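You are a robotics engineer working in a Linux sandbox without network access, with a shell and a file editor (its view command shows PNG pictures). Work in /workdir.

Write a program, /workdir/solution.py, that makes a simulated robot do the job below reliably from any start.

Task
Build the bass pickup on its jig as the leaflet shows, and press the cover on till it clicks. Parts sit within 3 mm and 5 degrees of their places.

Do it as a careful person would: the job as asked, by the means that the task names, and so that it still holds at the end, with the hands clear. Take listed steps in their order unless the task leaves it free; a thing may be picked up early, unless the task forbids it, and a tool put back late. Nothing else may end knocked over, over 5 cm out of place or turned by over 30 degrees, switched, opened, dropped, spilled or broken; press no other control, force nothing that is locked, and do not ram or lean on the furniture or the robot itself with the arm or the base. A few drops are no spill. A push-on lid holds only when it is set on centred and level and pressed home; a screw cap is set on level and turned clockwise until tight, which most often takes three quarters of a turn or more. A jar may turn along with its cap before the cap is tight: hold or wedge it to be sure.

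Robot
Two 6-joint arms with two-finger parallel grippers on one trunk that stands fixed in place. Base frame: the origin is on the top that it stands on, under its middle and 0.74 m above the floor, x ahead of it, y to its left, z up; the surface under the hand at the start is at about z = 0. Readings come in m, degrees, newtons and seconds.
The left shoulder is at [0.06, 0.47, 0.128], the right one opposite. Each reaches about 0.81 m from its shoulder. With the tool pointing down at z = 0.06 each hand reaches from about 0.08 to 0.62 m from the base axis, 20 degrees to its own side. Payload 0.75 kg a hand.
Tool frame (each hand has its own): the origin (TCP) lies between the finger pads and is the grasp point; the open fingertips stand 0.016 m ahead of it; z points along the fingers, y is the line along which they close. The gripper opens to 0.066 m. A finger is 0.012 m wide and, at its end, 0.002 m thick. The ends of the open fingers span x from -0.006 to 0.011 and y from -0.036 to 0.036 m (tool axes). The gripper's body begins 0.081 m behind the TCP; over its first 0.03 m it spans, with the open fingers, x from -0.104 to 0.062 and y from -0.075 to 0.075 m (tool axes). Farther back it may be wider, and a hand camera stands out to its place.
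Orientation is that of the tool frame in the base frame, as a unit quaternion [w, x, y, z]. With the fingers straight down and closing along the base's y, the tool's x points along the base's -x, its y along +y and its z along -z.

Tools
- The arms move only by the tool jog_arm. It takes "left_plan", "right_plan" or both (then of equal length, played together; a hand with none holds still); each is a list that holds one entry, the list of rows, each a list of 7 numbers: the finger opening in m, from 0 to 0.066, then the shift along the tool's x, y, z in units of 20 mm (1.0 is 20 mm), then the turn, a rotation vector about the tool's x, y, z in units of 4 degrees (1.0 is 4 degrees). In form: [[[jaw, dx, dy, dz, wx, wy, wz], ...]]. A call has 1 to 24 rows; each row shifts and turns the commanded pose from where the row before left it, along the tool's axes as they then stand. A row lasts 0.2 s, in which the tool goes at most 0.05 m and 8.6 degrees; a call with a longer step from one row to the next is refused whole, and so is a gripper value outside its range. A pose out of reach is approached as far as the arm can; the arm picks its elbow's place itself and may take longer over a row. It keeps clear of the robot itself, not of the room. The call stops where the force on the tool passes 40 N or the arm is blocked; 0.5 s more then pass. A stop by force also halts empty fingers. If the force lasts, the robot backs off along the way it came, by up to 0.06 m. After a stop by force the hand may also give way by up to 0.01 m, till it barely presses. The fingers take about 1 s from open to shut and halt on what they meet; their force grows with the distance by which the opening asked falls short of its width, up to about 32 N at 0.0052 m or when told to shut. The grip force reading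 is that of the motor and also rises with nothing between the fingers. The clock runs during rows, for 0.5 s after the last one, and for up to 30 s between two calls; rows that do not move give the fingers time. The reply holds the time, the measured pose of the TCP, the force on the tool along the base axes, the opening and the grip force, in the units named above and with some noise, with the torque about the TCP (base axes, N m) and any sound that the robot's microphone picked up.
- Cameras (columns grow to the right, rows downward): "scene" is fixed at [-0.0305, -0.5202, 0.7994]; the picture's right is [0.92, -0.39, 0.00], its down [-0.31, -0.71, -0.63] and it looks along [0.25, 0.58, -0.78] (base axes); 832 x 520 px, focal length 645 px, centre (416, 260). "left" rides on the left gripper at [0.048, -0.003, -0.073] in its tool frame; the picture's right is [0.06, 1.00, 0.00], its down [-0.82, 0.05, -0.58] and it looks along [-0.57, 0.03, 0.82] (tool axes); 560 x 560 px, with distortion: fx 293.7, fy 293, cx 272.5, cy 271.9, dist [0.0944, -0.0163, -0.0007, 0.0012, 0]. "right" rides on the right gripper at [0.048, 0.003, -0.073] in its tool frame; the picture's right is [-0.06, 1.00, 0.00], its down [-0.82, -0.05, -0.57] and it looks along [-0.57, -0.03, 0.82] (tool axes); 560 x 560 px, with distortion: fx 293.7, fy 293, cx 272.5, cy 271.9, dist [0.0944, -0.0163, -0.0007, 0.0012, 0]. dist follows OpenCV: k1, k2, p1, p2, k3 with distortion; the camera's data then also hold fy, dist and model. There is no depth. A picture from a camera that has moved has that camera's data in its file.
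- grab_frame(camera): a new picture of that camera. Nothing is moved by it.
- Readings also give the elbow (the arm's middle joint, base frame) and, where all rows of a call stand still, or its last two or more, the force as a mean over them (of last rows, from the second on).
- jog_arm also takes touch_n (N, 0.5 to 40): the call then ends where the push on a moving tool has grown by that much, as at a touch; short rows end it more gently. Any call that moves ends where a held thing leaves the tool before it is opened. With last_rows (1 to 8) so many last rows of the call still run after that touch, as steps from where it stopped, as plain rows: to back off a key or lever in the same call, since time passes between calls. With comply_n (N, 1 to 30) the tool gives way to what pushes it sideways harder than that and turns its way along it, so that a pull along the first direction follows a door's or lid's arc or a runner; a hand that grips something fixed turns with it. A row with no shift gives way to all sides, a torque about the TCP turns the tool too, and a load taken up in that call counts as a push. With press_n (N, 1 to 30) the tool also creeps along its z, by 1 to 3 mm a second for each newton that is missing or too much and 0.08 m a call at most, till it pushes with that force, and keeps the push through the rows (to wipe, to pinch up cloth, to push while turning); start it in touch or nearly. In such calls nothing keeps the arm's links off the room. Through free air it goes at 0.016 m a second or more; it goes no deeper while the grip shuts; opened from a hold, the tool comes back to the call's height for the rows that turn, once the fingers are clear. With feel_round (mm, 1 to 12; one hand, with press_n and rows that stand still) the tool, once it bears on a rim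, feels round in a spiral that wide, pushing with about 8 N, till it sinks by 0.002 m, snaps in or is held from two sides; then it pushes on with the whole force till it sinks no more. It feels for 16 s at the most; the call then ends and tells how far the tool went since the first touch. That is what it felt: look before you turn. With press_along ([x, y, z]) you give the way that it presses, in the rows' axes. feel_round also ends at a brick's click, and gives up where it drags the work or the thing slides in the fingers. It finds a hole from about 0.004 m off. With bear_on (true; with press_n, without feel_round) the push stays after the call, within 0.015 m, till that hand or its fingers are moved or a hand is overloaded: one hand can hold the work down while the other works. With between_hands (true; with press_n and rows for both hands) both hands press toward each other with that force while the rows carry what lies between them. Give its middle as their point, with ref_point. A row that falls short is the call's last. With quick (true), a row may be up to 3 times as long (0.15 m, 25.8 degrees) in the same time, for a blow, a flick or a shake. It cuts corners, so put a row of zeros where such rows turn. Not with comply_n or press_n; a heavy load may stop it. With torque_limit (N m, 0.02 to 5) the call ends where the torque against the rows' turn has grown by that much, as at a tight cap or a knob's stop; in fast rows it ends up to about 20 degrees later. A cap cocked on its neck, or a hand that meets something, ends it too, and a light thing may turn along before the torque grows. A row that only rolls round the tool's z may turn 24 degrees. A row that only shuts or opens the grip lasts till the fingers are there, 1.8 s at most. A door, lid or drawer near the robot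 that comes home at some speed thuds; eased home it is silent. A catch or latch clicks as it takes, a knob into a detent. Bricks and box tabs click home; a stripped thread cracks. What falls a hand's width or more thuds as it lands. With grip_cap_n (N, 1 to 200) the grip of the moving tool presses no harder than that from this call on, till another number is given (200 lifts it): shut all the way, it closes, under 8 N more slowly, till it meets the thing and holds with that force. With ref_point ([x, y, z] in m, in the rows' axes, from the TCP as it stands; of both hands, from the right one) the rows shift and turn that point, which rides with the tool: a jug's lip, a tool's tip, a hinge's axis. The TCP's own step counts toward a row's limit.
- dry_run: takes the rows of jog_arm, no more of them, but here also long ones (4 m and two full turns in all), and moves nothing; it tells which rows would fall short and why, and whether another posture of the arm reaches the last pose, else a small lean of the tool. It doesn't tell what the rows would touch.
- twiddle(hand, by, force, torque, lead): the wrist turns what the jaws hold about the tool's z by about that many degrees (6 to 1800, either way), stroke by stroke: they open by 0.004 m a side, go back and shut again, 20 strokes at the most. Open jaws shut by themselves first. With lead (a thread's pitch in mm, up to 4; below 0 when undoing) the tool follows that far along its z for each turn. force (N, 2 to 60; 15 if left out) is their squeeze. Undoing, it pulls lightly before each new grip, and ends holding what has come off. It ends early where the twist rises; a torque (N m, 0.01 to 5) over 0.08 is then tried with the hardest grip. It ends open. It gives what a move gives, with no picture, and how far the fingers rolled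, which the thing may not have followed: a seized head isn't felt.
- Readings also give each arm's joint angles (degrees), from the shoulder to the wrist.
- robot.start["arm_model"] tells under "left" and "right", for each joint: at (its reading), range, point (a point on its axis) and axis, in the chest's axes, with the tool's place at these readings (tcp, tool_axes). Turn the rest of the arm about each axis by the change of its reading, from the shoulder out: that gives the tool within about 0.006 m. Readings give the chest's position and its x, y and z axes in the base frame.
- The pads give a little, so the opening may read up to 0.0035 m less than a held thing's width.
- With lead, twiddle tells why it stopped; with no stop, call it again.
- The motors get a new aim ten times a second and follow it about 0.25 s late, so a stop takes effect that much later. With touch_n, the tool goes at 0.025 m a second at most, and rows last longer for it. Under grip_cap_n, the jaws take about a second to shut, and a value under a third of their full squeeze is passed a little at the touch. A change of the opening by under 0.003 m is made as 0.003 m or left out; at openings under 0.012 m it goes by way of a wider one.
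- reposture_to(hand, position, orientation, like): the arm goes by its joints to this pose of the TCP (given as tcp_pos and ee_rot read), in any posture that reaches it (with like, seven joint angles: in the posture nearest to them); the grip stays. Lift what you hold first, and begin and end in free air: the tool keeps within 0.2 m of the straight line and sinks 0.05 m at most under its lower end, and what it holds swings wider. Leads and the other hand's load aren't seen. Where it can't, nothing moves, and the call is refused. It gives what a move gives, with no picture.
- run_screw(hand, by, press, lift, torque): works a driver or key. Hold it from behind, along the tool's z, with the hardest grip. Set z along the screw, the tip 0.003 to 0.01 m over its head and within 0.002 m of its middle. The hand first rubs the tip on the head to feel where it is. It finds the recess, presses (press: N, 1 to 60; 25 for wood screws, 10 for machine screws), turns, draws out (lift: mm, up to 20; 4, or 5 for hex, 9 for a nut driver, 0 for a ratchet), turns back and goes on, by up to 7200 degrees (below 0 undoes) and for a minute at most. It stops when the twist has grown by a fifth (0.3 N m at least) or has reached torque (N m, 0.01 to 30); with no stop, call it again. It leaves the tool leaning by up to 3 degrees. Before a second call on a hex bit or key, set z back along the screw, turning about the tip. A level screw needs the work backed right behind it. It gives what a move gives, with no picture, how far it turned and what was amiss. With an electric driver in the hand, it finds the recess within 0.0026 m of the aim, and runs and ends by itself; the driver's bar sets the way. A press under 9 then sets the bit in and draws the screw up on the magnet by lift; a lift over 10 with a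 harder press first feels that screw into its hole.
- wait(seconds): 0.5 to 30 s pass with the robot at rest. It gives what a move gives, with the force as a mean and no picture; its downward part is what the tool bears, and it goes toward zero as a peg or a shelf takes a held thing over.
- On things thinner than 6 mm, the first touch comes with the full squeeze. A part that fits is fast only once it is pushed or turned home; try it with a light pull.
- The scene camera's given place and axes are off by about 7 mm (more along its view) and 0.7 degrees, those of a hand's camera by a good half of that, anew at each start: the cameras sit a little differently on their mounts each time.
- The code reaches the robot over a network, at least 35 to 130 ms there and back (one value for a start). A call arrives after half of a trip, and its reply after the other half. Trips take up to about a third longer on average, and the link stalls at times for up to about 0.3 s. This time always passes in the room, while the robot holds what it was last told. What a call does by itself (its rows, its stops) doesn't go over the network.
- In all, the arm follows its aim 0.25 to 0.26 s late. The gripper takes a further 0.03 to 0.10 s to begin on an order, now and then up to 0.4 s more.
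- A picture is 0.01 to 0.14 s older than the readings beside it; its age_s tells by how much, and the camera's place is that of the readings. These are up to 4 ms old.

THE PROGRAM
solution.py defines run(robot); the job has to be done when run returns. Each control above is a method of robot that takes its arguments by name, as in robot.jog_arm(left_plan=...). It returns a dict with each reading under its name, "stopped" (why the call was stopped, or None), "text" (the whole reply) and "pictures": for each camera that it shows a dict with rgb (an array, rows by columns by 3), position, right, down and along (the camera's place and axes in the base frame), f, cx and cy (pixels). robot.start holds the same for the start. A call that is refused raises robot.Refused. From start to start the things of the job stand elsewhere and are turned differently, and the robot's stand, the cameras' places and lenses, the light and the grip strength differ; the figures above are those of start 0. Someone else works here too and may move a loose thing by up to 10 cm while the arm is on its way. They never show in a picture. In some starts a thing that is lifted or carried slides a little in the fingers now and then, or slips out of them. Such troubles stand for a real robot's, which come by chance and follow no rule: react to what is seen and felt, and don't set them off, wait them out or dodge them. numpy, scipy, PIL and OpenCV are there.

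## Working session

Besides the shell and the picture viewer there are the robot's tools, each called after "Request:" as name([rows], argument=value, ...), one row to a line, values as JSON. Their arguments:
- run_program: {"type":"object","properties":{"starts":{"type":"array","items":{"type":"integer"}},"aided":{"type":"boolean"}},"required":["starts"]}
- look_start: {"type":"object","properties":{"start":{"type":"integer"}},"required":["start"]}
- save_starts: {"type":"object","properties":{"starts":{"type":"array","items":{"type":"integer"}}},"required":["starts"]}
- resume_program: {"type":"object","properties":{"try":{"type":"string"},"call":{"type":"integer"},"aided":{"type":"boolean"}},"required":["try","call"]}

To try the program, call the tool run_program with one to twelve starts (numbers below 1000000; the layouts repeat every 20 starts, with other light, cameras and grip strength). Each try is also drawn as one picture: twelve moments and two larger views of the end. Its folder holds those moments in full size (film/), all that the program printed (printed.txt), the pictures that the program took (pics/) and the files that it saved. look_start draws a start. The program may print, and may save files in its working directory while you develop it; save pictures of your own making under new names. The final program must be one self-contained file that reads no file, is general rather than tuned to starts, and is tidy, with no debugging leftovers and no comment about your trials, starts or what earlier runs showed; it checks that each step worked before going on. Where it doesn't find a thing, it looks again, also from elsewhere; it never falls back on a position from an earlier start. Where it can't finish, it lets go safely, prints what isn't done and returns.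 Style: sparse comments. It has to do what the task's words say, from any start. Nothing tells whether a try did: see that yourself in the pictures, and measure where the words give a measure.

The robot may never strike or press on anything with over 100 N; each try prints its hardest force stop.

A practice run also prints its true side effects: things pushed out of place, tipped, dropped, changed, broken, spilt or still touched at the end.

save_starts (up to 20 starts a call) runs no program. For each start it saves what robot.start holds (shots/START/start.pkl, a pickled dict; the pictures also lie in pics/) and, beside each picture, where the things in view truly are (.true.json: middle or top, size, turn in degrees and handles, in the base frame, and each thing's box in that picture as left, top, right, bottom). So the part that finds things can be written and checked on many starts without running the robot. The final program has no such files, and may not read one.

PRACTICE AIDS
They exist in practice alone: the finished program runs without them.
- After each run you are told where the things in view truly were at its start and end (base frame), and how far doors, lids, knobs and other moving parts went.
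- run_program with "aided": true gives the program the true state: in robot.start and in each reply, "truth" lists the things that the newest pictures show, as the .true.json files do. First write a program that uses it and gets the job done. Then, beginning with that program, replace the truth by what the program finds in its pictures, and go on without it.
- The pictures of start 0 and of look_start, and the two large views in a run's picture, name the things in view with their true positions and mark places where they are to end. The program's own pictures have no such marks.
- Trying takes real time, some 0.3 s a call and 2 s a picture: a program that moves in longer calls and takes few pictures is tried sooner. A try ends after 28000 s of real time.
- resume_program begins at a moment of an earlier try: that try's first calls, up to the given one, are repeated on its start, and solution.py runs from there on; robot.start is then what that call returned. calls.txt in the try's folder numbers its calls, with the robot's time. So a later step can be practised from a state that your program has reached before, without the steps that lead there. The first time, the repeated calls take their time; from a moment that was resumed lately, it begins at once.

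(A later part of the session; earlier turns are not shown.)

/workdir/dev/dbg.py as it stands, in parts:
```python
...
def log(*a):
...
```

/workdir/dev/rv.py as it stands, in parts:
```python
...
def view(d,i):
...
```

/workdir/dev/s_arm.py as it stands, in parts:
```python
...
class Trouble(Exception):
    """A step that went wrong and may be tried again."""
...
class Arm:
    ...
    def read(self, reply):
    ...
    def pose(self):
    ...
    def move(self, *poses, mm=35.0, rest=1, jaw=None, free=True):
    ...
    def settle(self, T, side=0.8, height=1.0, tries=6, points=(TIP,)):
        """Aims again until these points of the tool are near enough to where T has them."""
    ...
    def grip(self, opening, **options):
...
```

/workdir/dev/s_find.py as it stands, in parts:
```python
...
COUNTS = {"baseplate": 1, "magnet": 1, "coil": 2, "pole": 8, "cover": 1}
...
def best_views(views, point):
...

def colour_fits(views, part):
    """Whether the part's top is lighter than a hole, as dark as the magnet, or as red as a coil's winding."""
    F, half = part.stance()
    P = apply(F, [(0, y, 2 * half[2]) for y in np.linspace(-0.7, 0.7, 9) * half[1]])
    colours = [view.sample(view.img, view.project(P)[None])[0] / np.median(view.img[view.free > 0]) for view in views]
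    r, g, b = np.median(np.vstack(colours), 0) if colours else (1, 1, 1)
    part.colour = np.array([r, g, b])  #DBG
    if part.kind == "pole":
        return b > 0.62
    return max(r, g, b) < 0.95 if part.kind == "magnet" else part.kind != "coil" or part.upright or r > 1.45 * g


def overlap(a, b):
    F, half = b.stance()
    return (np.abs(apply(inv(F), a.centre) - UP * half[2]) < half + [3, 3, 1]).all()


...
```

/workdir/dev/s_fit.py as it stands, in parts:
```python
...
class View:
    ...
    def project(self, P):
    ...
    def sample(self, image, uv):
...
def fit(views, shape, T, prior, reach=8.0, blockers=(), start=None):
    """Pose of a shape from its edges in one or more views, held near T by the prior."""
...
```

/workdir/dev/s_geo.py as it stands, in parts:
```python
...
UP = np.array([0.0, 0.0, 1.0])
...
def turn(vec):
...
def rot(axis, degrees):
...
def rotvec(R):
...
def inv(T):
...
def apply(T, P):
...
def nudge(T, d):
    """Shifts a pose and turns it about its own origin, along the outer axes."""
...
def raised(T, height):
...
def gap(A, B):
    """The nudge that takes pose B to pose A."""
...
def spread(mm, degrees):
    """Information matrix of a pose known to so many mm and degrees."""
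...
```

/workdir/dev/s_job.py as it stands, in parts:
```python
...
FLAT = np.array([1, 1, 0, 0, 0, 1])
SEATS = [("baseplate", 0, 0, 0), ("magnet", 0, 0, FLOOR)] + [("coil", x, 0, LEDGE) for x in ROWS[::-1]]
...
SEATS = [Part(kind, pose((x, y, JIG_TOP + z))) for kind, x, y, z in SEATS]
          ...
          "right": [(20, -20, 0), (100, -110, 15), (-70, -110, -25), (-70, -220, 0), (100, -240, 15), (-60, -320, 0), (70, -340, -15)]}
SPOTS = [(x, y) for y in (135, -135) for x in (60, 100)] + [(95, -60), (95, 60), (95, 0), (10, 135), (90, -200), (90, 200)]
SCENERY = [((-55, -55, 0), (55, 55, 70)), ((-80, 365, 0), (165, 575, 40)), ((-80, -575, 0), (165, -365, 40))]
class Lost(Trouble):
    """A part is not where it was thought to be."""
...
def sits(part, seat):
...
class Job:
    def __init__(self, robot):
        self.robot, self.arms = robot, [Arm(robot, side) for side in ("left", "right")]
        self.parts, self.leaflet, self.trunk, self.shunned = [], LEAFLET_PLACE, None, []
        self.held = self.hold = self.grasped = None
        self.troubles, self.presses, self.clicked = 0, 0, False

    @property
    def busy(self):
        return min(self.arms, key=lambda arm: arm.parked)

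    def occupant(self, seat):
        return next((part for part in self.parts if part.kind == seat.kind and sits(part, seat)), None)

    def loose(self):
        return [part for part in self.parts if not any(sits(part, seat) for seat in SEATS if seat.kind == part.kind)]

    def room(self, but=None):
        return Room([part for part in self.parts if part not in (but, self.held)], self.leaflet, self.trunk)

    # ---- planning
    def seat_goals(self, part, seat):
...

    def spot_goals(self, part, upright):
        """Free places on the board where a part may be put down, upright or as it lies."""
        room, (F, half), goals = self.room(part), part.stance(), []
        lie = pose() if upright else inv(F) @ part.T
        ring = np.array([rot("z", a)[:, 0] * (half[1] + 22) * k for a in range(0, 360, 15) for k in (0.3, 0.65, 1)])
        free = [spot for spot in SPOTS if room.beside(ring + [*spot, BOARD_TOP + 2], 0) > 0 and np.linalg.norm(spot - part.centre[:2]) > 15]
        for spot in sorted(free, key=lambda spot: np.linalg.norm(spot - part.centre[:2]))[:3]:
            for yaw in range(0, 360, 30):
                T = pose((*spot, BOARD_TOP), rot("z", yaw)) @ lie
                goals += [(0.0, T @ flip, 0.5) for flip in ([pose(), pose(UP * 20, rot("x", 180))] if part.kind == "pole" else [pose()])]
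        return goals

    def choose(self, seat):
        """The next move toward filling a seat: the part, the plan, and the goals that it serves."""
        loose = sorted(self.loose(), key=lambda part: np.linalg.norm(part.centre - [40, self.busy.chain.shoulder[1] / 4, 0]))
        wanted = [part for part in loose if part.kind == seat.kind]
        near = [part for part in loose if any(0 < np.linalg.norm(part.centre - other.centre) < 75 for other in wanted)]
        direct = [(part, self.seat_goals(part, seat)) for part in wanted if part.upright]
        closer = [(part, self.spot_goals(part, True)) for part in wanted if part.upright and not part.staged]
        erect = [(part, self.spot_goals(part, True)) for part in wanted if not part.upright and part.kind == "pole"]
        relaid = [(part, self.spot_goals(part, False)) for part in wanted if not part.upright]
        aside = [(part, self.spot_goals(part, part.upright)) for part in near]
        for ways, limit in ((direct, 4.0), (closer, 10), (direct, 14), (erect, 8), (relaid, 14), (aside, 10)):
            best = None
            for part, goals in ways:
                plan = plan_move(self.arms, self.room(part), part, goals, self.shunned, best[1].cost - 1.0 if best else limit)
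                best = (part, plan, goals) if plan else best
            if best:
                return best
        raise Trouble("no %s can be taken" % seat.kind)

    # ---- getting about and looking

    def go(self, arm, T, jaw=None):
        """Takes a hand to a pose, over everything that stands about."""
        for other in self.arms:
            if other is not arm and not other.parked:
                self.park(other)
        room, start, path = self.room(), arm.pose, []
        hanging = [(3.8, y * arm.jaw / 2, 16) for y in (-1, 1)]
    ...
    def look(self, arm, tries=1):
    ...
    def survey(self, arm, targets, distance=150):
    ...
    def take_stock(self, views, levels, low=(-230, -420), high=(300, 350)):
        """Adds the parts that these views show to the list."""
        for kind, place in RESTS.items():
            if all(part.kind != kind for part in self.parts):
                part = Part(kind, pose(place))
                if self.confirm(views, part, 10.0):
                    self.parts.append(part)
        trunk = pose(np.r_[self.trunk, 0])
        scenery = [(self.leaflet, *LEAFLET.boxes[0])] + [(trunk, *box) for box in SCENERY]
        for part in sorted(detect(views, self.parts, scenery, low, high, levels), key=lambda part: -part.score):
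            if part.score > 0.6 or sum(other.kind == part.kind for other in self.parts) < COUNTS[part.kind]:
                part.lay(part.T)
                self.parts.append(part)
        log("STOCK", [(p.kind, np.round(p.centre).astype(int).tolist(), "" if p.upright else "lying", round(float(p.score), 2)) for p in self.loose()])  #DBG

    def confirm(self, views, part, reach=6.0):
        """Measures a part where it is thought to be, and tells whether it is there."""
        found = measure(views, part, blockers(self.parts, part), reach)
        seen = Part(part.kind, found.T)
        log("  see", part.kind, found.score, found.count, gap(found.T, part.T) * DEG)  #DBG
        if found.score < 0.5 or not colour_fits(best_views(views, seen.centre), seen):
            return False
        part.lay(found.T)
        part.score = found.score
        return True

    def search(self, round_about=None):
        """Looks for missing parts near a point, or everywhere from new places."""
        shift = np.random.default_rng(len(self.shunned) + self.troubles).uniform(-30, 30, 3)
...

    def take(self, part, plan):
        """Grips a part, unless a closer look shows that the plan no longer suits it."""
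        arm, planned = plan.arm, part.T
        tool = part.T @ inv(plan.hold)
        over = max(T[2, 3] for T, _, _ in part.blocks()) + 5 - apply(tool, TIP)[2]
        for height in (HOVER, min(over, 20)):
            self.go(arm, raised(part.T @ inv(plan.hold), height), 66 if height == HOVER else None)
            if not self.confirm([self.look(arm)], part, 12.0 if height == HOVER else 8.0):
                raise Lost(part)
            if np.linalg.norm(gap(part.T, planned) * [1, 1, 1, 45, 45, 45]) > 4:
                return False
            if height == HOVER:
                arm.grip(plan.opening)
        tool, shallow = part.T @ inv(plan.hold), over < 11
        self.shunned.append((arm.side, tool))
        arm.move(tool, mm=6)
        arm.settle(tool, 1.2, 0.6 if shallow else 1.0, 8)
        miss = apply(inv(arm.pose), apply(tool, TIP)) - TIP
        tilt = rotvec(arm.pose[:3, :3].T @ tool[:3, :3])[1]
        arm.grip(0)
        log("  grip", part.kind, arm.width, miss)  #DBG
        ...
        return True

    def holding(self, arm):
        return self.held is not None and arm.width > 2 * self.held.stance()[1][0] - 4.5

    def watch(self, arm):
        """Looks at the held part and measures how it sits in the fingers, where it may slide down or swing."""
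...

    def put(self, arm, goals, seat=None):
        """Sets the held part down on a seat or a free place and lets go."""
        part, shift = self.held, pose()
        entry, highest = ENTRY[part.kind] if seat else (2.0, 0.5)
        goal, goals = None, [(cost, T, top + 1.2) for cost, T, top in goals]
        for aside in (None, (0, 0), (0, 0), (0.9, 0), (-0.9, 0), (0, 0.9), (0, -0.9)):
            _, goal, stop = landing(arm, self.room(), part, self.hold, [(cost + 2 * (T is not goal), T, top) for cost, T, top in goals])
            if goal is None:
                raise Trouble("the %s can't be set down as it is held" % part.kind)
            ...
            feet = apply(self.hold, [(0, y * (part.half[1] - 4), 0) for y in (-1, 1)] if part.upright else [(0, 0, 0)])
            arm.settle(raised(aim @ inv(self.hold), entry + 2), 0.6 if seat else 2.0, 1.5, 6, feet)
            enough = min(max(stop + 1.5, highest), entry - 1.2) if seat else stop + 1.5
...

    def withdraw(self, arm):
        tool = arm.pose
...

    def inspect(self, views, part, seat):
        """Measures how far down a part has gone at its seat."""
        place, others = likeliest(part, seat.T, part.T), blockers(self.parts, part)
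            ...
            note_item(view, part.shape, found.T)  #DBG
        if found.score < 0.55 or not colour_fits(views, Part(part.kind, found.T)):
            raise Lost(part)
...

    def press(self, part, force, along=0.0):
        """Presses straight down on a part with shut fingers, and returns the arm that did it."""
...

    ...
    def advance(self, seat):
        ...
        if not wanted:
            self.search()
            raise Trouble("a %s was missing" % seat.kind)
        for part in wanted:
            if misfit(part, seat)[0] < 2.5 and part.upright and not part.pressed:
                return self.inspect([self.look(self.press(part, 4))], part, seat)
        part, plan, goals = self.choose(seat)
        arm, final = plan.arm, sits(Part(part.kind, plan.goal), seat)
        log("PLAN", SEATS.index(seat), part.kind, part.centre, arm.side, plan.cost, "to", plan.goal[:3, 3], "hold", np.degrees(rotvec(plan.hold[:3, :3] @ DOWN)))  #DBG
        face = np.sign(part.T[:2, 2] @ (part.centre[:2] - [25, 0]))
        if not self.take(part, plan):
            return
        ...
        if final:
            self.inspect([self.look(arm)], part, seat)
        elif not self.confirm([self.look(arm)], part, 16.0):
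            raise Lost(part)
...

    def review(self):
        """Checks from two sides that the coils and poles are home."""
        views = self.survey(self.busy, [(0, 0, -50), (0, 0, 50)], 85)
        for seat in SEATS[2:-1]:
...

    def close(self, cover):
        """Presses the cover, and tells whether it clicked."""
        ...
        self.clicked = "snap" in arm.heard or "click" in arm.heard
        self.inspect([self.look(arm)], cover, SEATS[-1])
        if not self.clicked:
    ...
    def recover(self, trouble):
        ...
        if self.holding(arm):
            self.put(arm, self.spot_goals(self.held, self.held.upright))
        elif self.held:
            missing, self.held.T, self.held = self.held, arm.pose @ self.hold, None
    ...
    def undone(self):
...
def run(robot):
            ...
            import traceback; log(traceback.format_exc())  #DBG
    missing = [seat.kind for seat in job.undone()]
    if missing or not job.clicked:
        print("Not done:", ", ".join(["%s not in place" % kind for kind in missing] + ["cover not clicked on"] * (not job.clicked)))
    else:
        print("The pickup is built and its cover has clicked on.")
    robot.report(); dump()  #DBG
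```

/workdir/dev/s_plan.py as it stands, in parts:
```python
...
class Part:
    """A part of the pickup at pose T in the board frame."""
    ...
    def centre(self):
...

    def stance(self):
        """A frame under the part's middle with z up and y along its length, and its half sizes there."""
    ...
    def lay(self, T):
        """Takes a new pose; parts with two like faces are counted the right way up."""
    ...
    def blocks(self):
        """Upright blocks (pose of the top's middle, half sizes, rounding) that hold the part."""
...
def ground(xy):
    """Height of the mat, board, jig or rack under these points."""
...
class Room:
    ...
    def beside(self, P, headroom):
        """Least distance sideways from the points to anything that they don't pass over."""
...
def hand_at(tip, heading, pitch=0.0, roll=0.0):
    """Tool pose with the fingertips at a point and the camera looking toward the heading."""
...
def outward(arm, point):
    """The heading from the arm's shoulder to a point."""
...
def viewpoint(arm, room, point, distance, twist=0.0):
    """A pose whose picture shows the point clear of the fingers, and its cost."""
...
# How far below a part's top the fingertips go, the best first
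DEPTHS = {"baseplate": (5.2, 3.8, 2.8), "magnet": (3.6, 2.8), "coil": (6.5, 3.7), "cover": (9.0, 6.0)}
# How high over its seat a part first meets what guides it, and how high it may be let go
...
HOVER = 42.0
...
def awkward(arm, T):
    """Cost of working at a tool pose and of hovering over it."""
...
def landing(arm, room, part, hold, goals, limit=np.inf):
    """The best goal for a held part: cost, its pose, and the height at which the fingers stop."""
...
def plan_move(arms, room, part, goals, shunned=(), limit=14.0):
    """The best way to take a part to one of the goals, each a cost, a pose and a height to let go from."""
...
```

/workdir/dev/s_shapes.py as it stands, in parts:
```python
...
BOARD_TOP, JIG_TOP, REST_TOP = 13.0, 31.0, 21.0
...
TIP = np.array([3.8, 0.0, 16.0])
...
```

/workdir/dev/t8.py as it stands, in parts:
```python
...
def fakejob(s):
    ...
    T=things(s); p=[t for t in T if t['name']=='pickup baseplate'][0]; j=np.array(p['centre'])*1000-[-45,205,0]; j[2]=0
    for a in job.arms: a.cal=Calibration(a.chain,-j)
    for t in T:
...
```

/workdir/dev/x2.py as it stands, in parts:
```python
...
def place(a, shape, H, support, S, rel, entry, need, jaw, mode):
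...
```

View /workdir/dev/a.png

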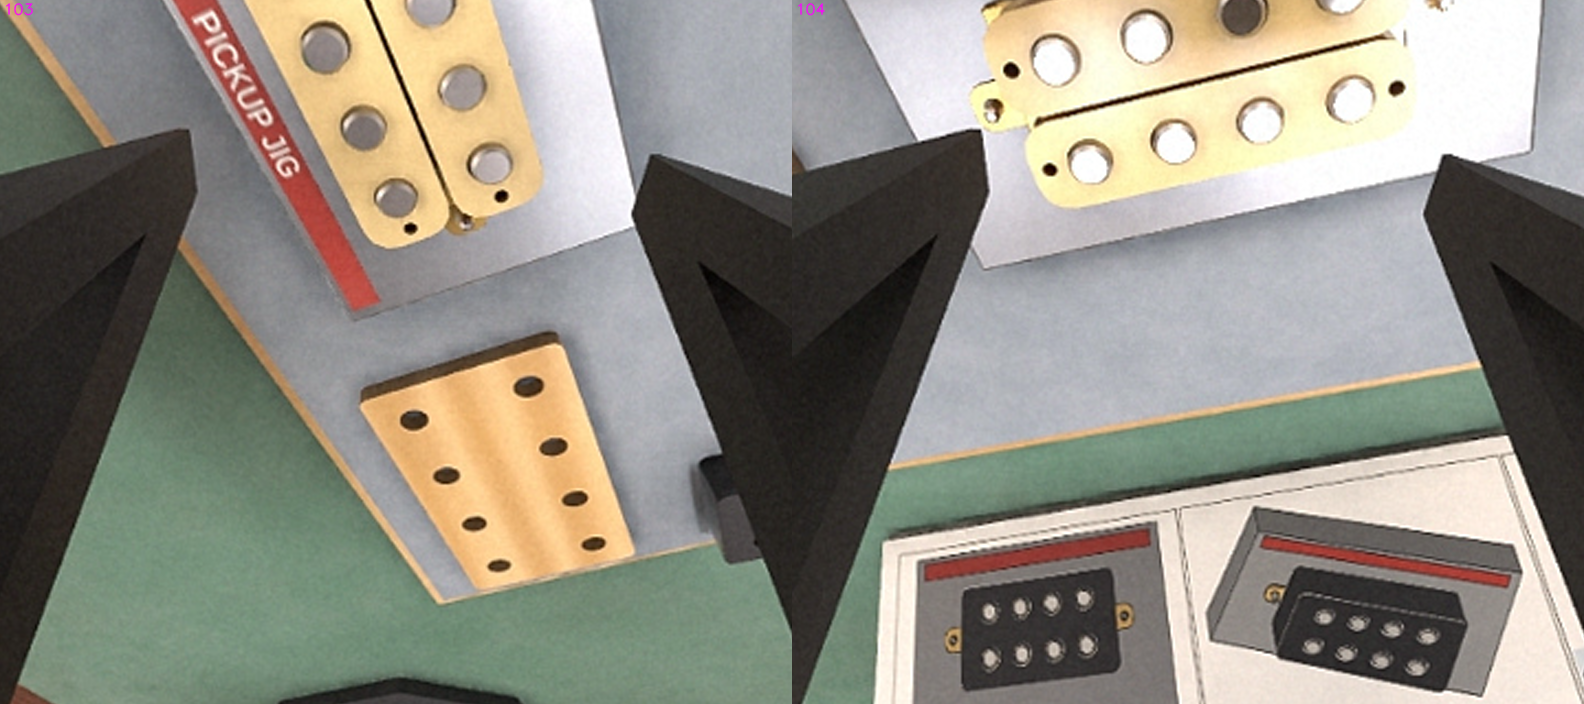

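```bash
cd /workdir/dev; cat > ed.py <<'E'
def sub(f,a,b):
    s=open(f).read(); assert s.count(a)==1,(f,s.count(a),a); open(f,'w').write(s.replace(a,b))
def cut(f,a,b,new):
    s=open(f).read(); i=s.index(a); j=s.index(b,i+1) if b else len(s); open(f,'w').write(s[:i]+new+s[j:])
E
python - <<'E'
from ed import *
cut('s_find.py','def colour_fits','def overlap','''def colour_fits(views, part):
    """Whether the part's top is lighter than a hole, as dark as the magnet, or as red as a coil's winding."""
    F, half = part.stance()
    P = apply(F, [(0, y, 2 * half[2]) for y in np.linspace(-0.7, 0.7, 9) * half[1]])
    colours = [np.median(view.sample(view.img, view.project(P)[None])[0], 0) / np.median(view.img[view.free > 0]) for view in views]
    if not colours:
        return False
    r, g, b = np.median(colours, 0)
    part.colour = np.array([r, g, b])  #DBG
    if part.kind == "pole":
        return np.max(colours, 0)[2] > 0.62
    return max(r, g, b) < 0.95 if part.kind == "magnet" else part.kind != "coil" or part.upright or r > 1.45 * g


''')
sub('s_plan.py','"coil": (6.5, 3.7)','"coil": (6.0, 3.2)')
sub('s_job.py','''SPOTS = [(x, y) for y in (135, -135) for x in (60, 100)] + [(95, -60), (95, 60), (95, 0), (10, 135), (90, -200), (90, 200)]''',
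'''SPOTS = [(x, y) for x in range(-65, 125, 20) for y in range(-240, 250, 20)]''')
cut('s_job.py','    def spot_goals','    def choose','''    def spot_goals(self, part, lie, arms, cost=0.0):
        """Free places on the board, easy for one of these arms, where a part may be put down in the attitude lie."""
        room, goals, spots = self.room(part), [], []
        corners = apply(pose(R=lie), part.half * list(itertools.product((-1, -0.5, 0, 0.5, 1), np.linspace(-1, 1, 9), (-1, 1))))
        flips = [pose(), pose(R=rot("x", 180))] if part.kind == "pole" else [pose()]
        for spot in sorted(SPOTS, key=lambda spot: np.linalg.norm(spot - part.centre[:2]) + 0.5 * np.hypot(*spot)):
            at = np.r_[spot, BOARD_TOP - corners[:, 2].min()]
            if min(np.linalg.norm(at[:2] - other) for other in spots + [part.centre[:2]]) < 35 or room.beside(at[None] * [1, 1, 0] + UP * (BOARD_TOP + 1), 0) < 24:
                continue
            if min(awkward(arm, hand_at(at, outward(arm, at))) for arm in arms) > 0.6:
                continue
            for yaw in range(0, 360, 30):
                P = apply(pose(at, rot("z", yaw)), corners)
                if (ground(P) == BOARD_TOP).all() and room.beside(P * [1, 1, 0] + UP * (BOARD_TOP + 1), 0) > 12:
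                    goals += [(cost, pose(at, rot("z", yaw) @ lie) @ flip @ pose(-UP * part.half[2]), 0.5) for flip in flips]
                    spots.append(at[:2])
            if len(goals) > 40 * len(flips):
                break
        return goals

''')
cut('s_job.py','        direct = [(part, self.seat_goals','        raise Trouble("no %s can be taken"','''        standing, lying = [part for part in wanted if part.upright], [part for part in wanted if not part.upright]
        ways = [(standing, "seat", 4), ([part for part in standing if not part.staged], "as is", 10), (standing, "seat", 14),
                (lying * (seat.kind == "pole"), "upright", 8), (lying, "as is", 14), (near, "as is", 10)]
        for parts, way, limit in ways:
            best = None
            for part in parts:
                lie = part.stance()[0][:3, :3].T @ part.T[:3, :3] if way == "as is" else np.eye(3)
                goals = self.seat_goals(part, seat) if way == "seat" else self.spot_goals(part, lie, self.arms)
                plan = plan_move(self.arms, self.room(part), part, goals, self.shunned, best[1].cost - 1.0 if best else limit)
                best = (part, plan, goals) if plan else best
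            if best:
                return best
''')
sub('s_job.py','''        if found.score < 0.5 or not colour_fits(best_views(views, seen.centre), seen):''',
'''        if found.score < 0.5 or found.score < 0.65 and not colour_fits(best_views(views, seen.centre), seen):''')
cut('s_job.py','    def take(self','    def holding','''    def take(self, part, plan, goals):
        """Grips and lifts a part, unless a closer look shows that the plan no longer suits it."""
        arm, planned = plan.arm, part.T
        over = max(T[2, 3] for T, _, _ in part.blocks()) + 5 - apply(part.T @ inv(plan.hold), TIP)[2]
        for height in (HOVER, min(over, 20)):
            self.go(arm, raised(part.T @ inv(plan.hold), height), 66 if height == HOVER else None)
            if not self.confirm([self.look(arm)], part, 12.0 if height == HOVER else 8.0):
                raise Lost(part)
            if np.linalg.norm(gap(part.T, planned) * [1, 1, 1, 45, 45, 45]) > 4:
                return False
            if height == HOVER:
                arm.grip(plan.opening)
        for attempt in range(4):
            tool, home = part.T @ inv(plan.hold), part.T
            arm.move(tool, mm=6)
            arm.settle(tool, 1.4, 0.9, 5)
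            arm.grip(0)
            miss = apply(inv(arm.pose), apply(tool, TIP)) - TIP
            tilt = rotvec(arm.pose[:3, :3].T @ tool[:3, :3])[1]
            log("  grip", part.kind, arm.width, miss)  #DBG
            if not -3.8 < arm.width - 2 * part.stance()[1][0] < 2.5:
                self.shunned.append((arm.side, tool))
                raise Lost(part)
            self.held, self.grasped, self.home = part, None, home
            self.hold = pose(TIP + miss * [1, 0, 1], turn([0, tilt, 0])) @ pose(-TIP) @ plan.hold
            self.watch(arm)
            depth = max(T[2, 3] for T, _, _ in part.blocks()) - apply(arm.pose, TIP)[2]
            if (depth > 2 or part.kind == "baseplate") and self.way_down(arm, goals)[0] is not None:
                self.shunned.append((arm.side, tool))
                arm.move(raised(tool, 8), mm=6, rest=0, free=False)
                return True
            arm.grip(plan.opening)
            self.held = None
            part.lay(nudge(home, gap(part.T, home) * FLAT))
        self.shunned.append((arm.side, tool))
        raise Trouble("the %s could not be gripped well" % part.kind)

''')
sub('s_job.py','''    def put(self, arm''','''    def way_down(self, arm, goals, preferred=None):
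        """The goal that the held part can best be set on, and the height at which the fingers stop."""
        goals = [(cost + 2 * (T is not preferred), T, top + 0.7) for cost, T, top in goals]
        return landing(arm, self.room(), self.held, self.hold, goals)[1:]

    def put(self, arm''')
sub('s_job.py','''        part, shift = self.held, pose()
''','''        part, shift, goal = self.held, pose(), None
''')
sub('s_job.py','''        goal, goals = None, [(cost, T, top + 1.2) for cost, T, top in goals]
''','')
sub('s_job.py','''            _, goal, stop = landing(arm, self.room(), part, self.hold, [(cost + 2 * (T is not goal), T, top) for cost, T, top in goals])
''','''            goal, stop = self.way_down(arm, [(cost, T, top + 0.6) for cost, T, top in goals], goal)
''')
sub('s_job.py','0.6 if seat else 2.0, 1.5, 6, feet)','0.8 if seat else 2.0, 2.0, 5, feet)')
cut('s_job.py','    def withdraw','    def inspect','''    def set_aside(self, arm):
        """Puts the held part down where it came from or on a free place."""
        part = self.held
        self.watch(arm)
        level = part.stance()[0][:3, :3].T @ part.T[:3, :3]
        goals = self.spot_goals(part, level, [arm]) + self.spot_goals(part, part.T[:3, :3], [arm], 4.0)
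        self.put(arm, goals + [(0.0, self.home, 0.5)] * int(self.home[2, 3] < JIG_TOP - 1))

    def withdraw(self, arm):
        """Draws the empty hand straight up."""
        tool = arm.pose
        rise = min(HOVER - 4, self.room().top + HOVER - apply(tool, TIP)[2])
        if rise > 3:
            arm.move(raised(tool, rise / 3), raised(tool, rise), mm=12, free=False)
        arm.grip(66)

    def both_sides(self, point):
        return self.survey(self.busy, [(*point[:2], twist) for twist in (-50, 50)], 85)

    def check(self, part, seat):
        """Inspects a part at its seat, from two sides where one look leaves doubt."""
        if part.kind == "magnet" or not self.inspect([self.look(self.busy)], part, seat, doubtful=True):
            if not self.inspect(self.both_sides(seat.centre), part, seat):
                raise Lost(part)

''')
sub('s_job.py','''    def inspect(self, views, part, seat):
        """Measures how far down a part has gone at its seat."""''','''    def inspect(self, views, part, seat, doubtful=False):
        """Measures how far down a part has gone at its seat, and tells whether it is there."""''')
cut('s_job.py','        if found.score < 0.55 or not colour_fits(views, Part','    def press','''        seen = Part(part.kind, found.T)
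        if found.score < 0.55 or not colour_fits(views, seen) or doubtful and not sits(seen, seat):
            return False
        part.T, part.score = found.T, found.score
        if sits(part, seat) and part.kind != "cover":
            prior = spread([0.5, 0.5 + (part.kind == "magnet"), 0.1], [0.1, 0.1, 1])
            part.T = nudge(place, gap(fit(views, part.shape, seated, prior, 4, others).T, place) * FLAT)
        return True

''')
sub('s_job.py','''            self.search()
            raise Trouble("a %s was missing" % seat.kind)
''','''            self.search()
            if self.undone()[:1] == [seat] and all(part.kind != seat.kind for part in self.loose()):
                raise Trouble("no %s is to be found" % seat.kind)
            return
''')
sub('s_job.py','''                return self.inspect([self.look(self.press(part, 4))], part, seat)
''','''                self.press(part, 4)
                return self.check(part, seat)
''')
sub('s_job.py','if not self.take(part, plan):','if not self.take(part, plan, goals):')
sub('s_job.py','''            self.inspect([self.look(arm)], part, seat)
        elif''','''            self.check(part, seat)
        elif''')
cut('s_job.py','        views = self.survey(self.busy, [(0, 0, -50)','    def close','''        views = self.both_sides((0, 0))
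        for seat in SEATS[2:-1]:
            if not self.inspect(views, self.occupant(seat), seat, doubtful=True):
                self.check(self.occupant(seat), seat)

''')
sub('s_job.py','self.inspect([self.look(arm)], cover, SEATS[-1])','self.check(cover, SEATS[-1])')
sub('s_job.py','''            self.put(arm, self.spot_goals(self.held, self.held.upright))
        elif''','''            self.set_aside(arm)
        elif''')
sub('s_job.py','''                self.put(arm, self.spot_goals(self.held, self.held.upright))
            except''','''                self.set_aside(arm)
            except''')
sub('s_job.py','self.held = self.hold = self.grasped = None','self.held = self.hold = self.grasped = self.home = None')
sub('s_job.py','''        trunk = pose(np.r_[self.trunk, 0])
''','''        for seat in self.undone() if len(levels) > 2 else ():
            part, over = Part(seat.kind, seat.T), best_views(views, seat.centre)
            missing = sum(other.kind == seat.kind for other in self.parts) < COUNTS[seat.kind]
            if missing and len(over) > 1 and self.inspect(over, part, seat) and part.score > 0.62:
                self.parts.append(part)
        trunk = pose(np.r_[self.trunk, 0])
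''')
cut('s_job.py','    missing = [seat.kind for seat in job.undone()]','    else:\n        print("The pickup','''    missing = [seat.kind for seat in job.undone()]
    if missing or not job.clicked:
        faults = ["%d of %d %s not in place" % (missing.count(kind), count, kind) for kind, count in COUNTS.items() if kind in missing]
        print("Not done:", ", ".join(faults + ["cover not clicked on"] * (not job.clicked)))
''')
E
python t8.py 0 2 4 5 9 13 2>&1 | cut -c1-130
```

```text
== 0 [251.   5.] 13
Traceback (most recent call last):
  File "/workdir/dev/t8.py", line 32, in <module>
    try: part,plan,goals=job.choose(seat)
                         ~~~~~~~~~~^^^^^^
  File "/workdir/dev/s_job.py", line 98, in choose
    plan = plan_move(self.arms, self.room(part), part, goals, self.shunned, best[1].cost - 1.0 if best else limit)
                                ~~~~~~~~~^^^^^^
  File "/workdir/dev/s_job.py", line 58, in room
    return Room([part for part in self.parts if part not in (but, self.held)], self.leaflet, self.trunk)
  File "/workdir/dev/s_plan.py", line 102, in __init__
    blocks += [block(trunk[0] + x, trunk[1] + y, r, r, top, r) for x, y, r, top in ROBOT]
                     ~~~~~^^^
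TypeError: 'NoneType' object is not subscriptable
```

```bash
cd /workdir/dev; sed -i 's/    for a in job.arms: a.cal=Calibration(a.chain,-j)/    for a in job.arms: a.cal=Calibration(a.chain,-j)\n    job.trunk=-j[:2]/' t8.py; time python t8.py 0 2 4 5 9 13 2>&1 | cut -c1-130
```

```text
== 0 [251.   5.] 13
== 2 [251.   5.] 13
  pole  _[  94 -291]  r cost 6.5 key [270.  -44.    0.    7.    6.7] open 22 -> [  55 -240   13] stop 0.0 4.8s
== 4 [251.   5.] 13
  coil   [232 263]    l cost 4.8 key [90. 21.  4. 11.  6.] open 34 -> [ 75 100  13] stop 0.0 4.2s
  coil  _[162  87]    l cost 1.5 key [90. -7. -4.  0.  6.] open 24 -> [80 63 24] stop 0.0 0.5s
== 5 [201. -45.] 13
== 9 [151. -45.] 13
  basep  [-45 205]    l cost 7.7 key [90.  14.  -4.  11.   2.8] open 57 -> [ 95 200  13] stop 0.4 6.9s
  magne  [ 31 205]    l cost 0.1 key [270.    0.    0.    0.    3.6] open 23 -> [ -5 200  13] stop 0.0 8.0s
   FAIL no baseplate can be taken [array([ 95.  , 200.  ,  16.45])] 5.9s
== 13 [151.   5.] 12
  basep  [-45 205]    l cost 2.8 key [270.  -14.    4.    0.    5.2] open 57 -> [ 0  0 31] stop 3.2 0.2s
  magne  [ 31 205]    l cost 2.8 key [270.  -14.    4.    0.    3.6] open 23 -> [ 0  0 33] stop 1.0 0.6s
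  coil   [130  -6]    l cost 3.3 key [ 90. -14.   8.   0.   6.] open 34 -> [-12   0  38] stop 0.0 1.2s
  coil   [134 245]    l cost 2.8 key [90.  -7.   4.   0.   3.2] open 34 -> [12  0 38] stop 3.8 0.4s
  pole   [ -77 -118]  r cost 2.8 key [-27.   0.   0.   9.] open 22 -> [-12 -28  33] stop 8.8 0.6s
  pole   [-70 -63]    r cost 2.9 key [-27.   0.   0.   9.] open 22 -> [-12 -10  33] stop 8.8 0.5s
  pole   [ -78 -182]  r cost 2.4 key [-18.   0.   0.   9.] open 22 -> [-12  10  33] stop 7.5 0.2s
   FAIL no pole can be taken [] 0.1s
real	0m55.508s
user	0m55.502s
sys	0m0.208s
```

```bash
cd /workdir/dev; python - <<'E'
from ed import *
cut('s_job.py','    def choose(self','    # ---- getting about','''    def cheapest(self, parts, goals_of, limit):
        best = None
        for part in parts:
            goals = goals_of(part)
            plan = plan_move(self.arms, self.room(part), part, goals, self.shunned, best[1].cost - 1.0 if best else limit) if goals else None
            best = (part, plan, goals) if plan else best
        return best

    def choose(self, seat):
        """The next move toward filling a seat: the part, the plan, and the goals that it serves."""
        loose = sorted(self.loose(), key=lambda part: np.linalg.norm(part.centre - [40, self.busy.chain.shoulder[1] / 4, 0]))
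        wanted = [part for part in loose if part.kind == seat.kind]
        standing, lying = [part for part in wanted if part.upright], [part for part in wanted if not part.upright]
        direct = self.cheapest(standing, lambda part: self.seat_goals(part, seat), 14)
        if direct and direct[1].cost < 4:
            return direct
        ease = [viewpoint(arm, self.room(), seat.centre, 80)[0] for arm in self.arms]
        arms = [arm for arm, cost in zip(self.arms, ease) if cost < min(ease) + 0.4]
        near = [part for part in loose if any(0 < np.linalg.norm(part.centre - other.centre) < 75 for other in wanted)]

        def moved(part):
            return self.spot_goals(part, part.lie, arms)

        choice = (self.cheapest([part for part in standing if not part.staged], moved, direct[1].cost - 1.5 if direct else 12) or direct
                  or self.cheapest(lying * (seat.kind == "pole"), lambda part: self.spot_goals(part, np.eye(3), arms), 8)
                  or self.cheapest(lying, moved, 14) or self.cheapest(near, moved, 10))
        if not choice:
            raise Trouble("no %s can be taken" % seat.kind)
        return choice

''')
sub('s_job.py','''        level = part.stance()[0][:3, :3].T @ part.T[:3, :3]
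        goals = self.spot_goals(part, level, [arm])''','''        goals = self.spot_goals(part, part.lie, [arm])''')
sub('s_plan.py','''    def stance(self):''','''    @property
    def lie(self):
        """Its attitude when it rests level on the face that is now lowest."""
        return self.stance()[0][:3, :3].T @ self.T[:3, :3]

    def stance(self):''')
E
time python t8.py 4 9 11 13 14 17 2>&1 | cut -c1-130
```

```text
== 4 [251.   5.] 13
  coil   [232 263]    l cost 5.8 key [270. -28.  -8.   0.   6.] open 34 -> [-12   0  38] stop 0.0 4.3s
  coil  _[162  87]    l cost 1.5 key [90. -7. -4.  0.  6.] open 24 -> [80 63 24] stop 0.0 0.4s
== 9 [151. -45.] 13
  basep  [-45 205]    l cost 4.4 key [270.  -14.    8.    0.    2.8] open 57 -> [ 0  0 31] stop 4.2 1.6s
  magne  [ 31 205]    l cost 4.0 key [270.  -14.    8.    0.    2.8] open 23 -> [ 0  0 33] stop 1.4 2.8s
  coil   [ 60 116]    r cost 3.6 key [90.  0. -8.  0.  6.] open 34 -> [-12   0  38] stop 0.0 2.4s
  coil   [131  -3]    r cost 2.2 key [270.  -14.    0.    0.    3.2] open 34 -> [12  0 38] stop 4.3 0.6s
  pole   [-106 -199]  r cost 3.0 key [-27.   0.   0.   9.] open 22 -> [-12 -28  33] stop 8.8 0.5s
  pole   [-146 -150]  r cost 4.4 key [-36.   0.   0.   9.] open 22 -> [-12 -10  33] stop 8.8 1.1s
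  pole   [-136 -192]  r cost 4.3 key [-36.   0.   0.   9.] open 22 -> [-12  10  33] stop 8.8 0.6s
  pole  _[-100 -130]  r cost 4.7 key [270.  -26.    0.   -7.    6.7] open 22 -> [ 35 -90  18] stop 0.0 2.3s
  pole  _[  35 -100]  r cost 0.0 key [270.   0.   0.   0.   8.] open 22 -> [  80 -111   18] stop 0.0 3.1s
  pole  _[  75 -120]  r cost 6.9 key [270.   36.    0.    0.    6.7] open 22 -> [  35 -100   33] stop 0.0 2.6s
  cover  [  81 -294]  r cost 2.4 key [270.  -7.  -4.   0.   9.] open 63 -> [ 0  0 33] stop 0.0 0.3s
== 11 [201. -95.] 13
== 13 [151.   5.] 12
  basep  [-45 205]    l cost 2.8 key [270.  -14.    4.    0.    5.2] open 57 -> [ 0  0 31] stop 3.2 0.3s
  magne  [ 31 205]    l cost 2.8 key [270.  -14.    4.    0.    3.6] open 23 -> [ 0  0 33] stop 1.0 0.7s
  coil   [130  -6]    l cost 3.3 key [ 90. -14.   8.   0.   6.] open 34 -> [-12   0  38] stop 0.0 1.6s
  coil   [134 245]    l cost 2.8 key [90.  -7.   4.   0.   3.2] open 34 -> [12  0 38] stop 3.8 0.5s
  pole   [ -77 -118]  r cost 2.8 key [-27.   0.   0.   9.] open 22 -> [-12 -28  33] stop 8.8 0.7s
  pole   [-70 -63]    r cost 2.9 key [-27.   0.   0.   9.] open 22 -> [-12 -10  33] stop 8.8 0.5s
  pole   [ -78 -182]  r cost 2.4 key [-18.   0.   0.   9.] open 22 -> [-12  10  33] stop 7.5 0.2s
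   FAIL no pole can be taken [] 0.1s
== 14 [201. -45.] 13
  pole   [ -98 -116]  r cost 2.9 key [9. 0. 0. 6.] open 22 -> [-12  10  33] stop 5.0 0.5s
== 17 [201. -45.] 13
real	0m46.834s
user	0m46.824s
sys	0m0.214s
```

```bash
cd /workdir/dev; ./mk
```

```text
1821 ../solution.py
```

Request:
run_program(starts=[62,69,64,65])

```text
start 62: the program ran to its end; ended at 686 s after 532 calls; force stops 0; side effects: none; picture: runs/023_start62/film.png
truly, at the start (base frame, m): pickup baseplate middle [0.206, 0.21, 0.027], turned -90.0 degrees; bar magnet middle [0.281, 0.21, 0.023], turned -90.0 degrees; pickup coil middle [0.361, 0.208, 0.019], turned -55.0 degrees; pickup coil middle [0.372, -0.022, 0.019], turned -120.0 degrees; pole piece middle [0.272, -0.141, 0.023], turned 40.0 degrees; pole piece middle [0.111, -0.142, 0.01], turned -17.0 degrees; pole piece middle [0.127, 0.129, 0.01], turned -39.0 degrees; pole piece middle [0.345, -0.286, 0.005], turned -1.0 degrees; pole piece middle [0.165, -0.118, 0.023], turned 69.0 degrees; pole piece middle [0.253, -0.091, 0.023], turned -89.0 degrees; pole piece middle [0.187, -0.083, 0.023], turned 47.0 degrees; pole piece middle [0.275, -0.263, 0.023], turned -95.0 degrees; pickup cover middle [0.354, -0.196, 0.023], turned 117.0 degrees; pickup jig middle [0.251, 0.005, 0.026], turned -90.0 degrees; pickup work board middle [0.276, 0.005, 0.011], turned -90.0 degrees; bass pickup leaflet middle [0.527, 0.027, 0.133], turned -93.0 degrees
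truly, at the end (base frame, m): pickup baseplate middle [0.251, 0.006, 0.037], turned -90.0 degrees; pickup coil middle [0.24, 0.006, 0.044], turned -90.0 degrees; pickup coil middle [0.263, 0.006, 0.044], turned -90.0 degrees; pole piece middle [0.263, 0.015, 0.043], turned 76.0 degrees; pole piece middle [0.263, -0.023, 0.043], turned 18.0 degrees; pole piece middle [0.239, 0.034, 0.043], turned -83.0 degrees; pole piece middle [0.24, -0.023, 0.043], turned 90.0 degrees; pole piece middle [0.263, -0.004, 0.043], turned -87.0 degrees; pole piece middle [0.263, 0.034, 0.043], turned 96.0 degrees; pole piece middle [0.24, -0.004, 0.043], turned -30.0 degrees; pickup cover middle [0.251, 0.006, 0.042], turned 90.0 degrees; flannel middle [0.365, 0.433, 0.02], its own corners [[0.36, 0.536, 0.001], [0.299, 0.426, 0.002], [0.37, 0.309, 0.014], [0.435, 0.53, 0.001]], 30% lying open; art brush middle [0.629, -0.61, 0.125], turned 5.0 degrees; sanding block middle [0.626, -0.445, 0.015], turned -15.0 degrees; art brush middle [0.636, -0.62, 0.126], turned 9.0 degrees; art brush middle [0.621, -0.643, 0.126], turned -72.0 degrees
The pickup is built and its cover has clicked on.

start 69: the program ran to its end; ended at 797 s after 566 calls; force stops 0; side effects: none; picture: runs/023_start69/film.png
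truly, at the start (base frame, m): pickup baseplate middle [0.106, 0.16, 0.027], turned -90.0 degrees; bar magnet middle [0.181, 0.16, 0.023], turned -90.0 degrees; pickup coil middle [0.211, 0.071, 0.019], turned 170.0 degrees; pickup coil middle [0.282, -0.048, 0.019], turned 108.0 degrees; pole piece middle [0.005, -0.195, 0.01], turned -76.0 degrees; pole piece middle [0.119, -0.151, 0.023], turned -56.0 degrees; pole piece middle [0.051, -0.175, 0.005], turned -90.0 degrees; pole piece middle [0.183, -0.255, 0.023], turned 97.0 degrees; pole piece middle [0.015, -0.237, 0.01], turned 41.0 degrees; pole piece middle [0.082, -0.176, 0.023], turned -158.0 degrees; pole piece middle [0.045, -0.244, 0.01], turned -93.0 degrees; pole piece middle [0.142, -0.324, 0.023], turned 2.0 degrees; pickup cover middle [0.231, -0.339, 0.02], turned 54.0 degrees; flannel middle [0.265, 0.383, 0.02], its own corners [[0.26, 0.486, 0.001], [0.199, 0.376, 0.002], [0.27, 0.259, 0.014], [0.335, 0.48, 0.001]], 30% lying open; glue bottle middle [0.536, 0.685, 0.088], turned -70.0 degrees; bass pickup leaflet middle [0.427, -0.056, 0.133], turned -90.0 degrees
truly, at the end (base frame, m): pickup baseplate middle [0.151, -0.046, 0.037], turned -90.0 degrees; pickup coil middle [0.163, -0.046, 0.044], turned -90.0 degrees; pickup coil middle [0.14, -0.046, 0.044], turned 90.0 degrees; pole piece middle [0.14, -0.036, 0.043], turned -104.0 degrees; pole piece middle [0.163, -0.074, 0.043], turned -93.0 degrees; pole piece middle [0.224, -0.164, 0.018], turned 149.0 degrees; pole piece middle [0.163, -0.055, 0.043], turned 150.0 degrees; pole piece middle [0.14, -0.056, 0.043], turned -29.0 degrees; pole piece middle [0.162, -0.018, 0.043], turned 152.0 degrees; pole piece middle [0.14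, -0.074, 0.043], turned -164.0 degrees; pole piece middle [0.163, -0.036, 0.043], turned 22.0 degrees; pickup cover middle [0.231, -0.34, 0.02], turned 54.0 degrees; flannel middle [0.265, 0.383, 0.02], its own corners [[0.26, 0.486, 0.001], [0.199, 0.376, 0.002], [0.27, 0.259, 0.014], [0.335, 0.48, 0.001]], 30% lying open; sanding block middle [0.526, -0.495, 0.015], turned -15.0 degrees; tall glass middle [0.514, -0.674, 0.075], turned -90.0 degrees; glue bottle middle [0.536, 0.685, 0.088], turned -70.0 degrees
Not done: 1 of 8 pole not in place, 1 of 1 cover not in place, cover not clicked on

start 64: the program ran to its end; ended at 202 s after 91 calls; force stops 0; side effects: none; picture: runs/023_start64/film.png
truly, at the start (base frame, m): pickup baseplate middle [0.206, 0.21, 0.027], turned -90.0 degrees; bar magnet middle [0.281, 0.21, 0.023], turned -90.0 degrees; pickup coil middle [0.483, 0.268, 0.006], turned -146.0 degrees; pickup coil middle [0.413, 0.092, 0.011], turned 92.0 degrees; pole piece middle [0.125, -0.151, 0.01], turned 175.0 degrees; pole piece middle [0.177, -0.116, 0.023], turned 61.0 degrees; pole piece middle [0.121, -0.128, 0.01], turned 92.0 degrees; pole piece middle [0.284, -0.177, 0.023], turned 64.0 degrees; pole piece middle [0.179, -0.051, 0.023], turned 59.0 degrees; pole piece middle [0.228, 0.126, 0.023], turned 45.0 degrees; pole piece middle [0.248, -0.202, 0.023], turned -90.0 degrees; pole piece middle [0.155, -0.244, 0.01], turned -114.0 degrees; pickup cover middle [0.34, -0.248, 0.023], turned -34.0 degrees; pickup jig middle [0.251, 0.005, 0.026], turned -90.0 degrees; pickup work board middle [0.276, 0.005, 0.011], turned -90.0 degrees; bass pickup leaflet middle [0.529, -0.003, 0.133], turned -91.0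 degrees
truly, at the end (base frame, m): pickup baseplate middle [0.251, 0.005, 0.037], turned -90.0 degrees; bar magnet middle [0.251, 0.005, 0.035], turned -90.0 degrees; pickup coil middle [0.483, 0.268, 0.006], turned -146.0 degrees; pickup coil middle [0.413, 0.092, 0.011], turned 92.0 degrees; pole piece middle [0.125, -0.151, 0.01], turned 175.0 degrees; pole piece middle [0.177, -0.116, 0.023], turned 61.0 degrees; pole piece middle [0.121, -0.128, 0.01], turned 92.0 degrees; pole piece middle [0.284, -0.177, 0.023], turned 64.0 degrees; pole piece middle [0.179, -0.051, 0.023], turned 59.0 degrees; pole piece middle [0.228, 0.126, 0.023], turned 45.0 degrees; pole piece middle [0.248, -0.202, 0.023], turned -90.0 degrees; pole piece middle [0.155, -0.244, 0.01], turned -114.0 degrees; pickup cover middle [0.34, -0.248, 0.023], turned -34.0 degrees; flannel middle [0.365, 0.433, 0.02], its own corners [[0.36, 0.536, 0.001], [0.299, 0.426, 0.002], [0.37, 0.309, 0.014], [0.435, 0.53, 0.001]], 30% lying open; art brush middle [0.629, -0.61, 0.125], turned 5.0 degrees; sanding block middle [0.626, -0.445, 0.015], turned -15.0 degrees
Not done: 2 of 2 coil not in place, 8 of 8 pole not in place, 1 of 1 cover not in place, cover not clicked on

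start 65: the program ran to its end; ended at 2 s after 2 calls; force stops 0; side effects: none; picture: runs/023_start65/film.png
truly, at the start (base frame, m): pickup baseplate middle [0.156, 0.16, 0.027], turned -90.0 degrees; bar magnet middle [0.231, 0.16, 0.023], turned -90.0 degrees; pickup coil middle [0.304, 0.17, 0.019], turned -90.0 degrees; pickup coil middle [0.317, 0.059, 0.019], turned -91.0 degrees; pole piece middle [0.178, -0.142, 0.023], turned -156.0 degrees; pole piece middle [0.124, -0.224, 0.023], turned -34.0 degrees; pole piece middle [0.1, -0.25, 0.01], turned -55.0 degrees; pole piece middle [0.154, -0.288, 0.023], turned -90.0 degrees; pole piece middle [0.127, 0.004, 0.023], turned -30.0 degrees; pole piece middle [0.098, -0.205, 0.01], turned 58.0 degrees; pole piece middle [0.17, 0.053, 0.023], turned 35.0 degrees; pole piece middle [0.276, -0.331, 0.01], turned -14.0 degrees; pickup cover middle [0.169, -0.344, 0.018], turned -13.0 degrees; bass pickup leaflet middle [0.456, -0.06, 0.133], turned -90.0 degrees; pickup jig middle [0.201, -0.045, 0.026], turned -90.0 degrees; pickup work board middle [0.226, -0.045, 0.011], turned -90.0 degrees
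truly, at the end (base frame, m): pickup baseplate middle [0.156, 0.16, 0.027], turned -90.0 degrees; bar magnet middle [0.231, 0.16, 0.023], turned -90.0 degrees; pickup coil middle [0.304, 0.17, 0.019], turned -90.0 degrees; pickup coil middle [0.317, 0.059, 0.019], turned -91.0 degrees; pole piece middle [0.178, -0.142, 0.023], turned -156.0 degrees; pole piece middle [0.124, -0.224, 0.023], turned -34.0 degrees; pole piece middle [0.1, -0.25, 0.01], turned -55.0 degrees; pole piece middle [0.154, -0.288, 0.023], turned -90.0 degrees; pole piece middle [0.127, 0.004, 0.023], turned -30.0 degrees; pole piece middle [0.098, -0.205, 0.01], turned 58.0 degrees; pole piece middle [0.17, 0.053, 0.023], turned 35.0 degrees; pole piece middle [0.276, -0.331, 0.01], turned -14.0 degrees; pickup cover middle [0.169, -0.344, 0.018], turned -13.0 degrees; bass pickup leaflet middle [0.456, -0.06, 0.133], turned -90.0 degrees; pickup jig middle [0.201, -0.045, 0.026], turned -90.0 degrees; pickup work board middle [0.226, -0.045, 0.011], turned -90.0 degrees
Stopped: a pose is out of reach
Not done: 1 of 1 baseplate not in place, 1 of 1 magnet not in place, 2 of 2 coil not in place, 8 of 8 pole not in place, 1 of 1 cover not in place, cover not clicked on
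```

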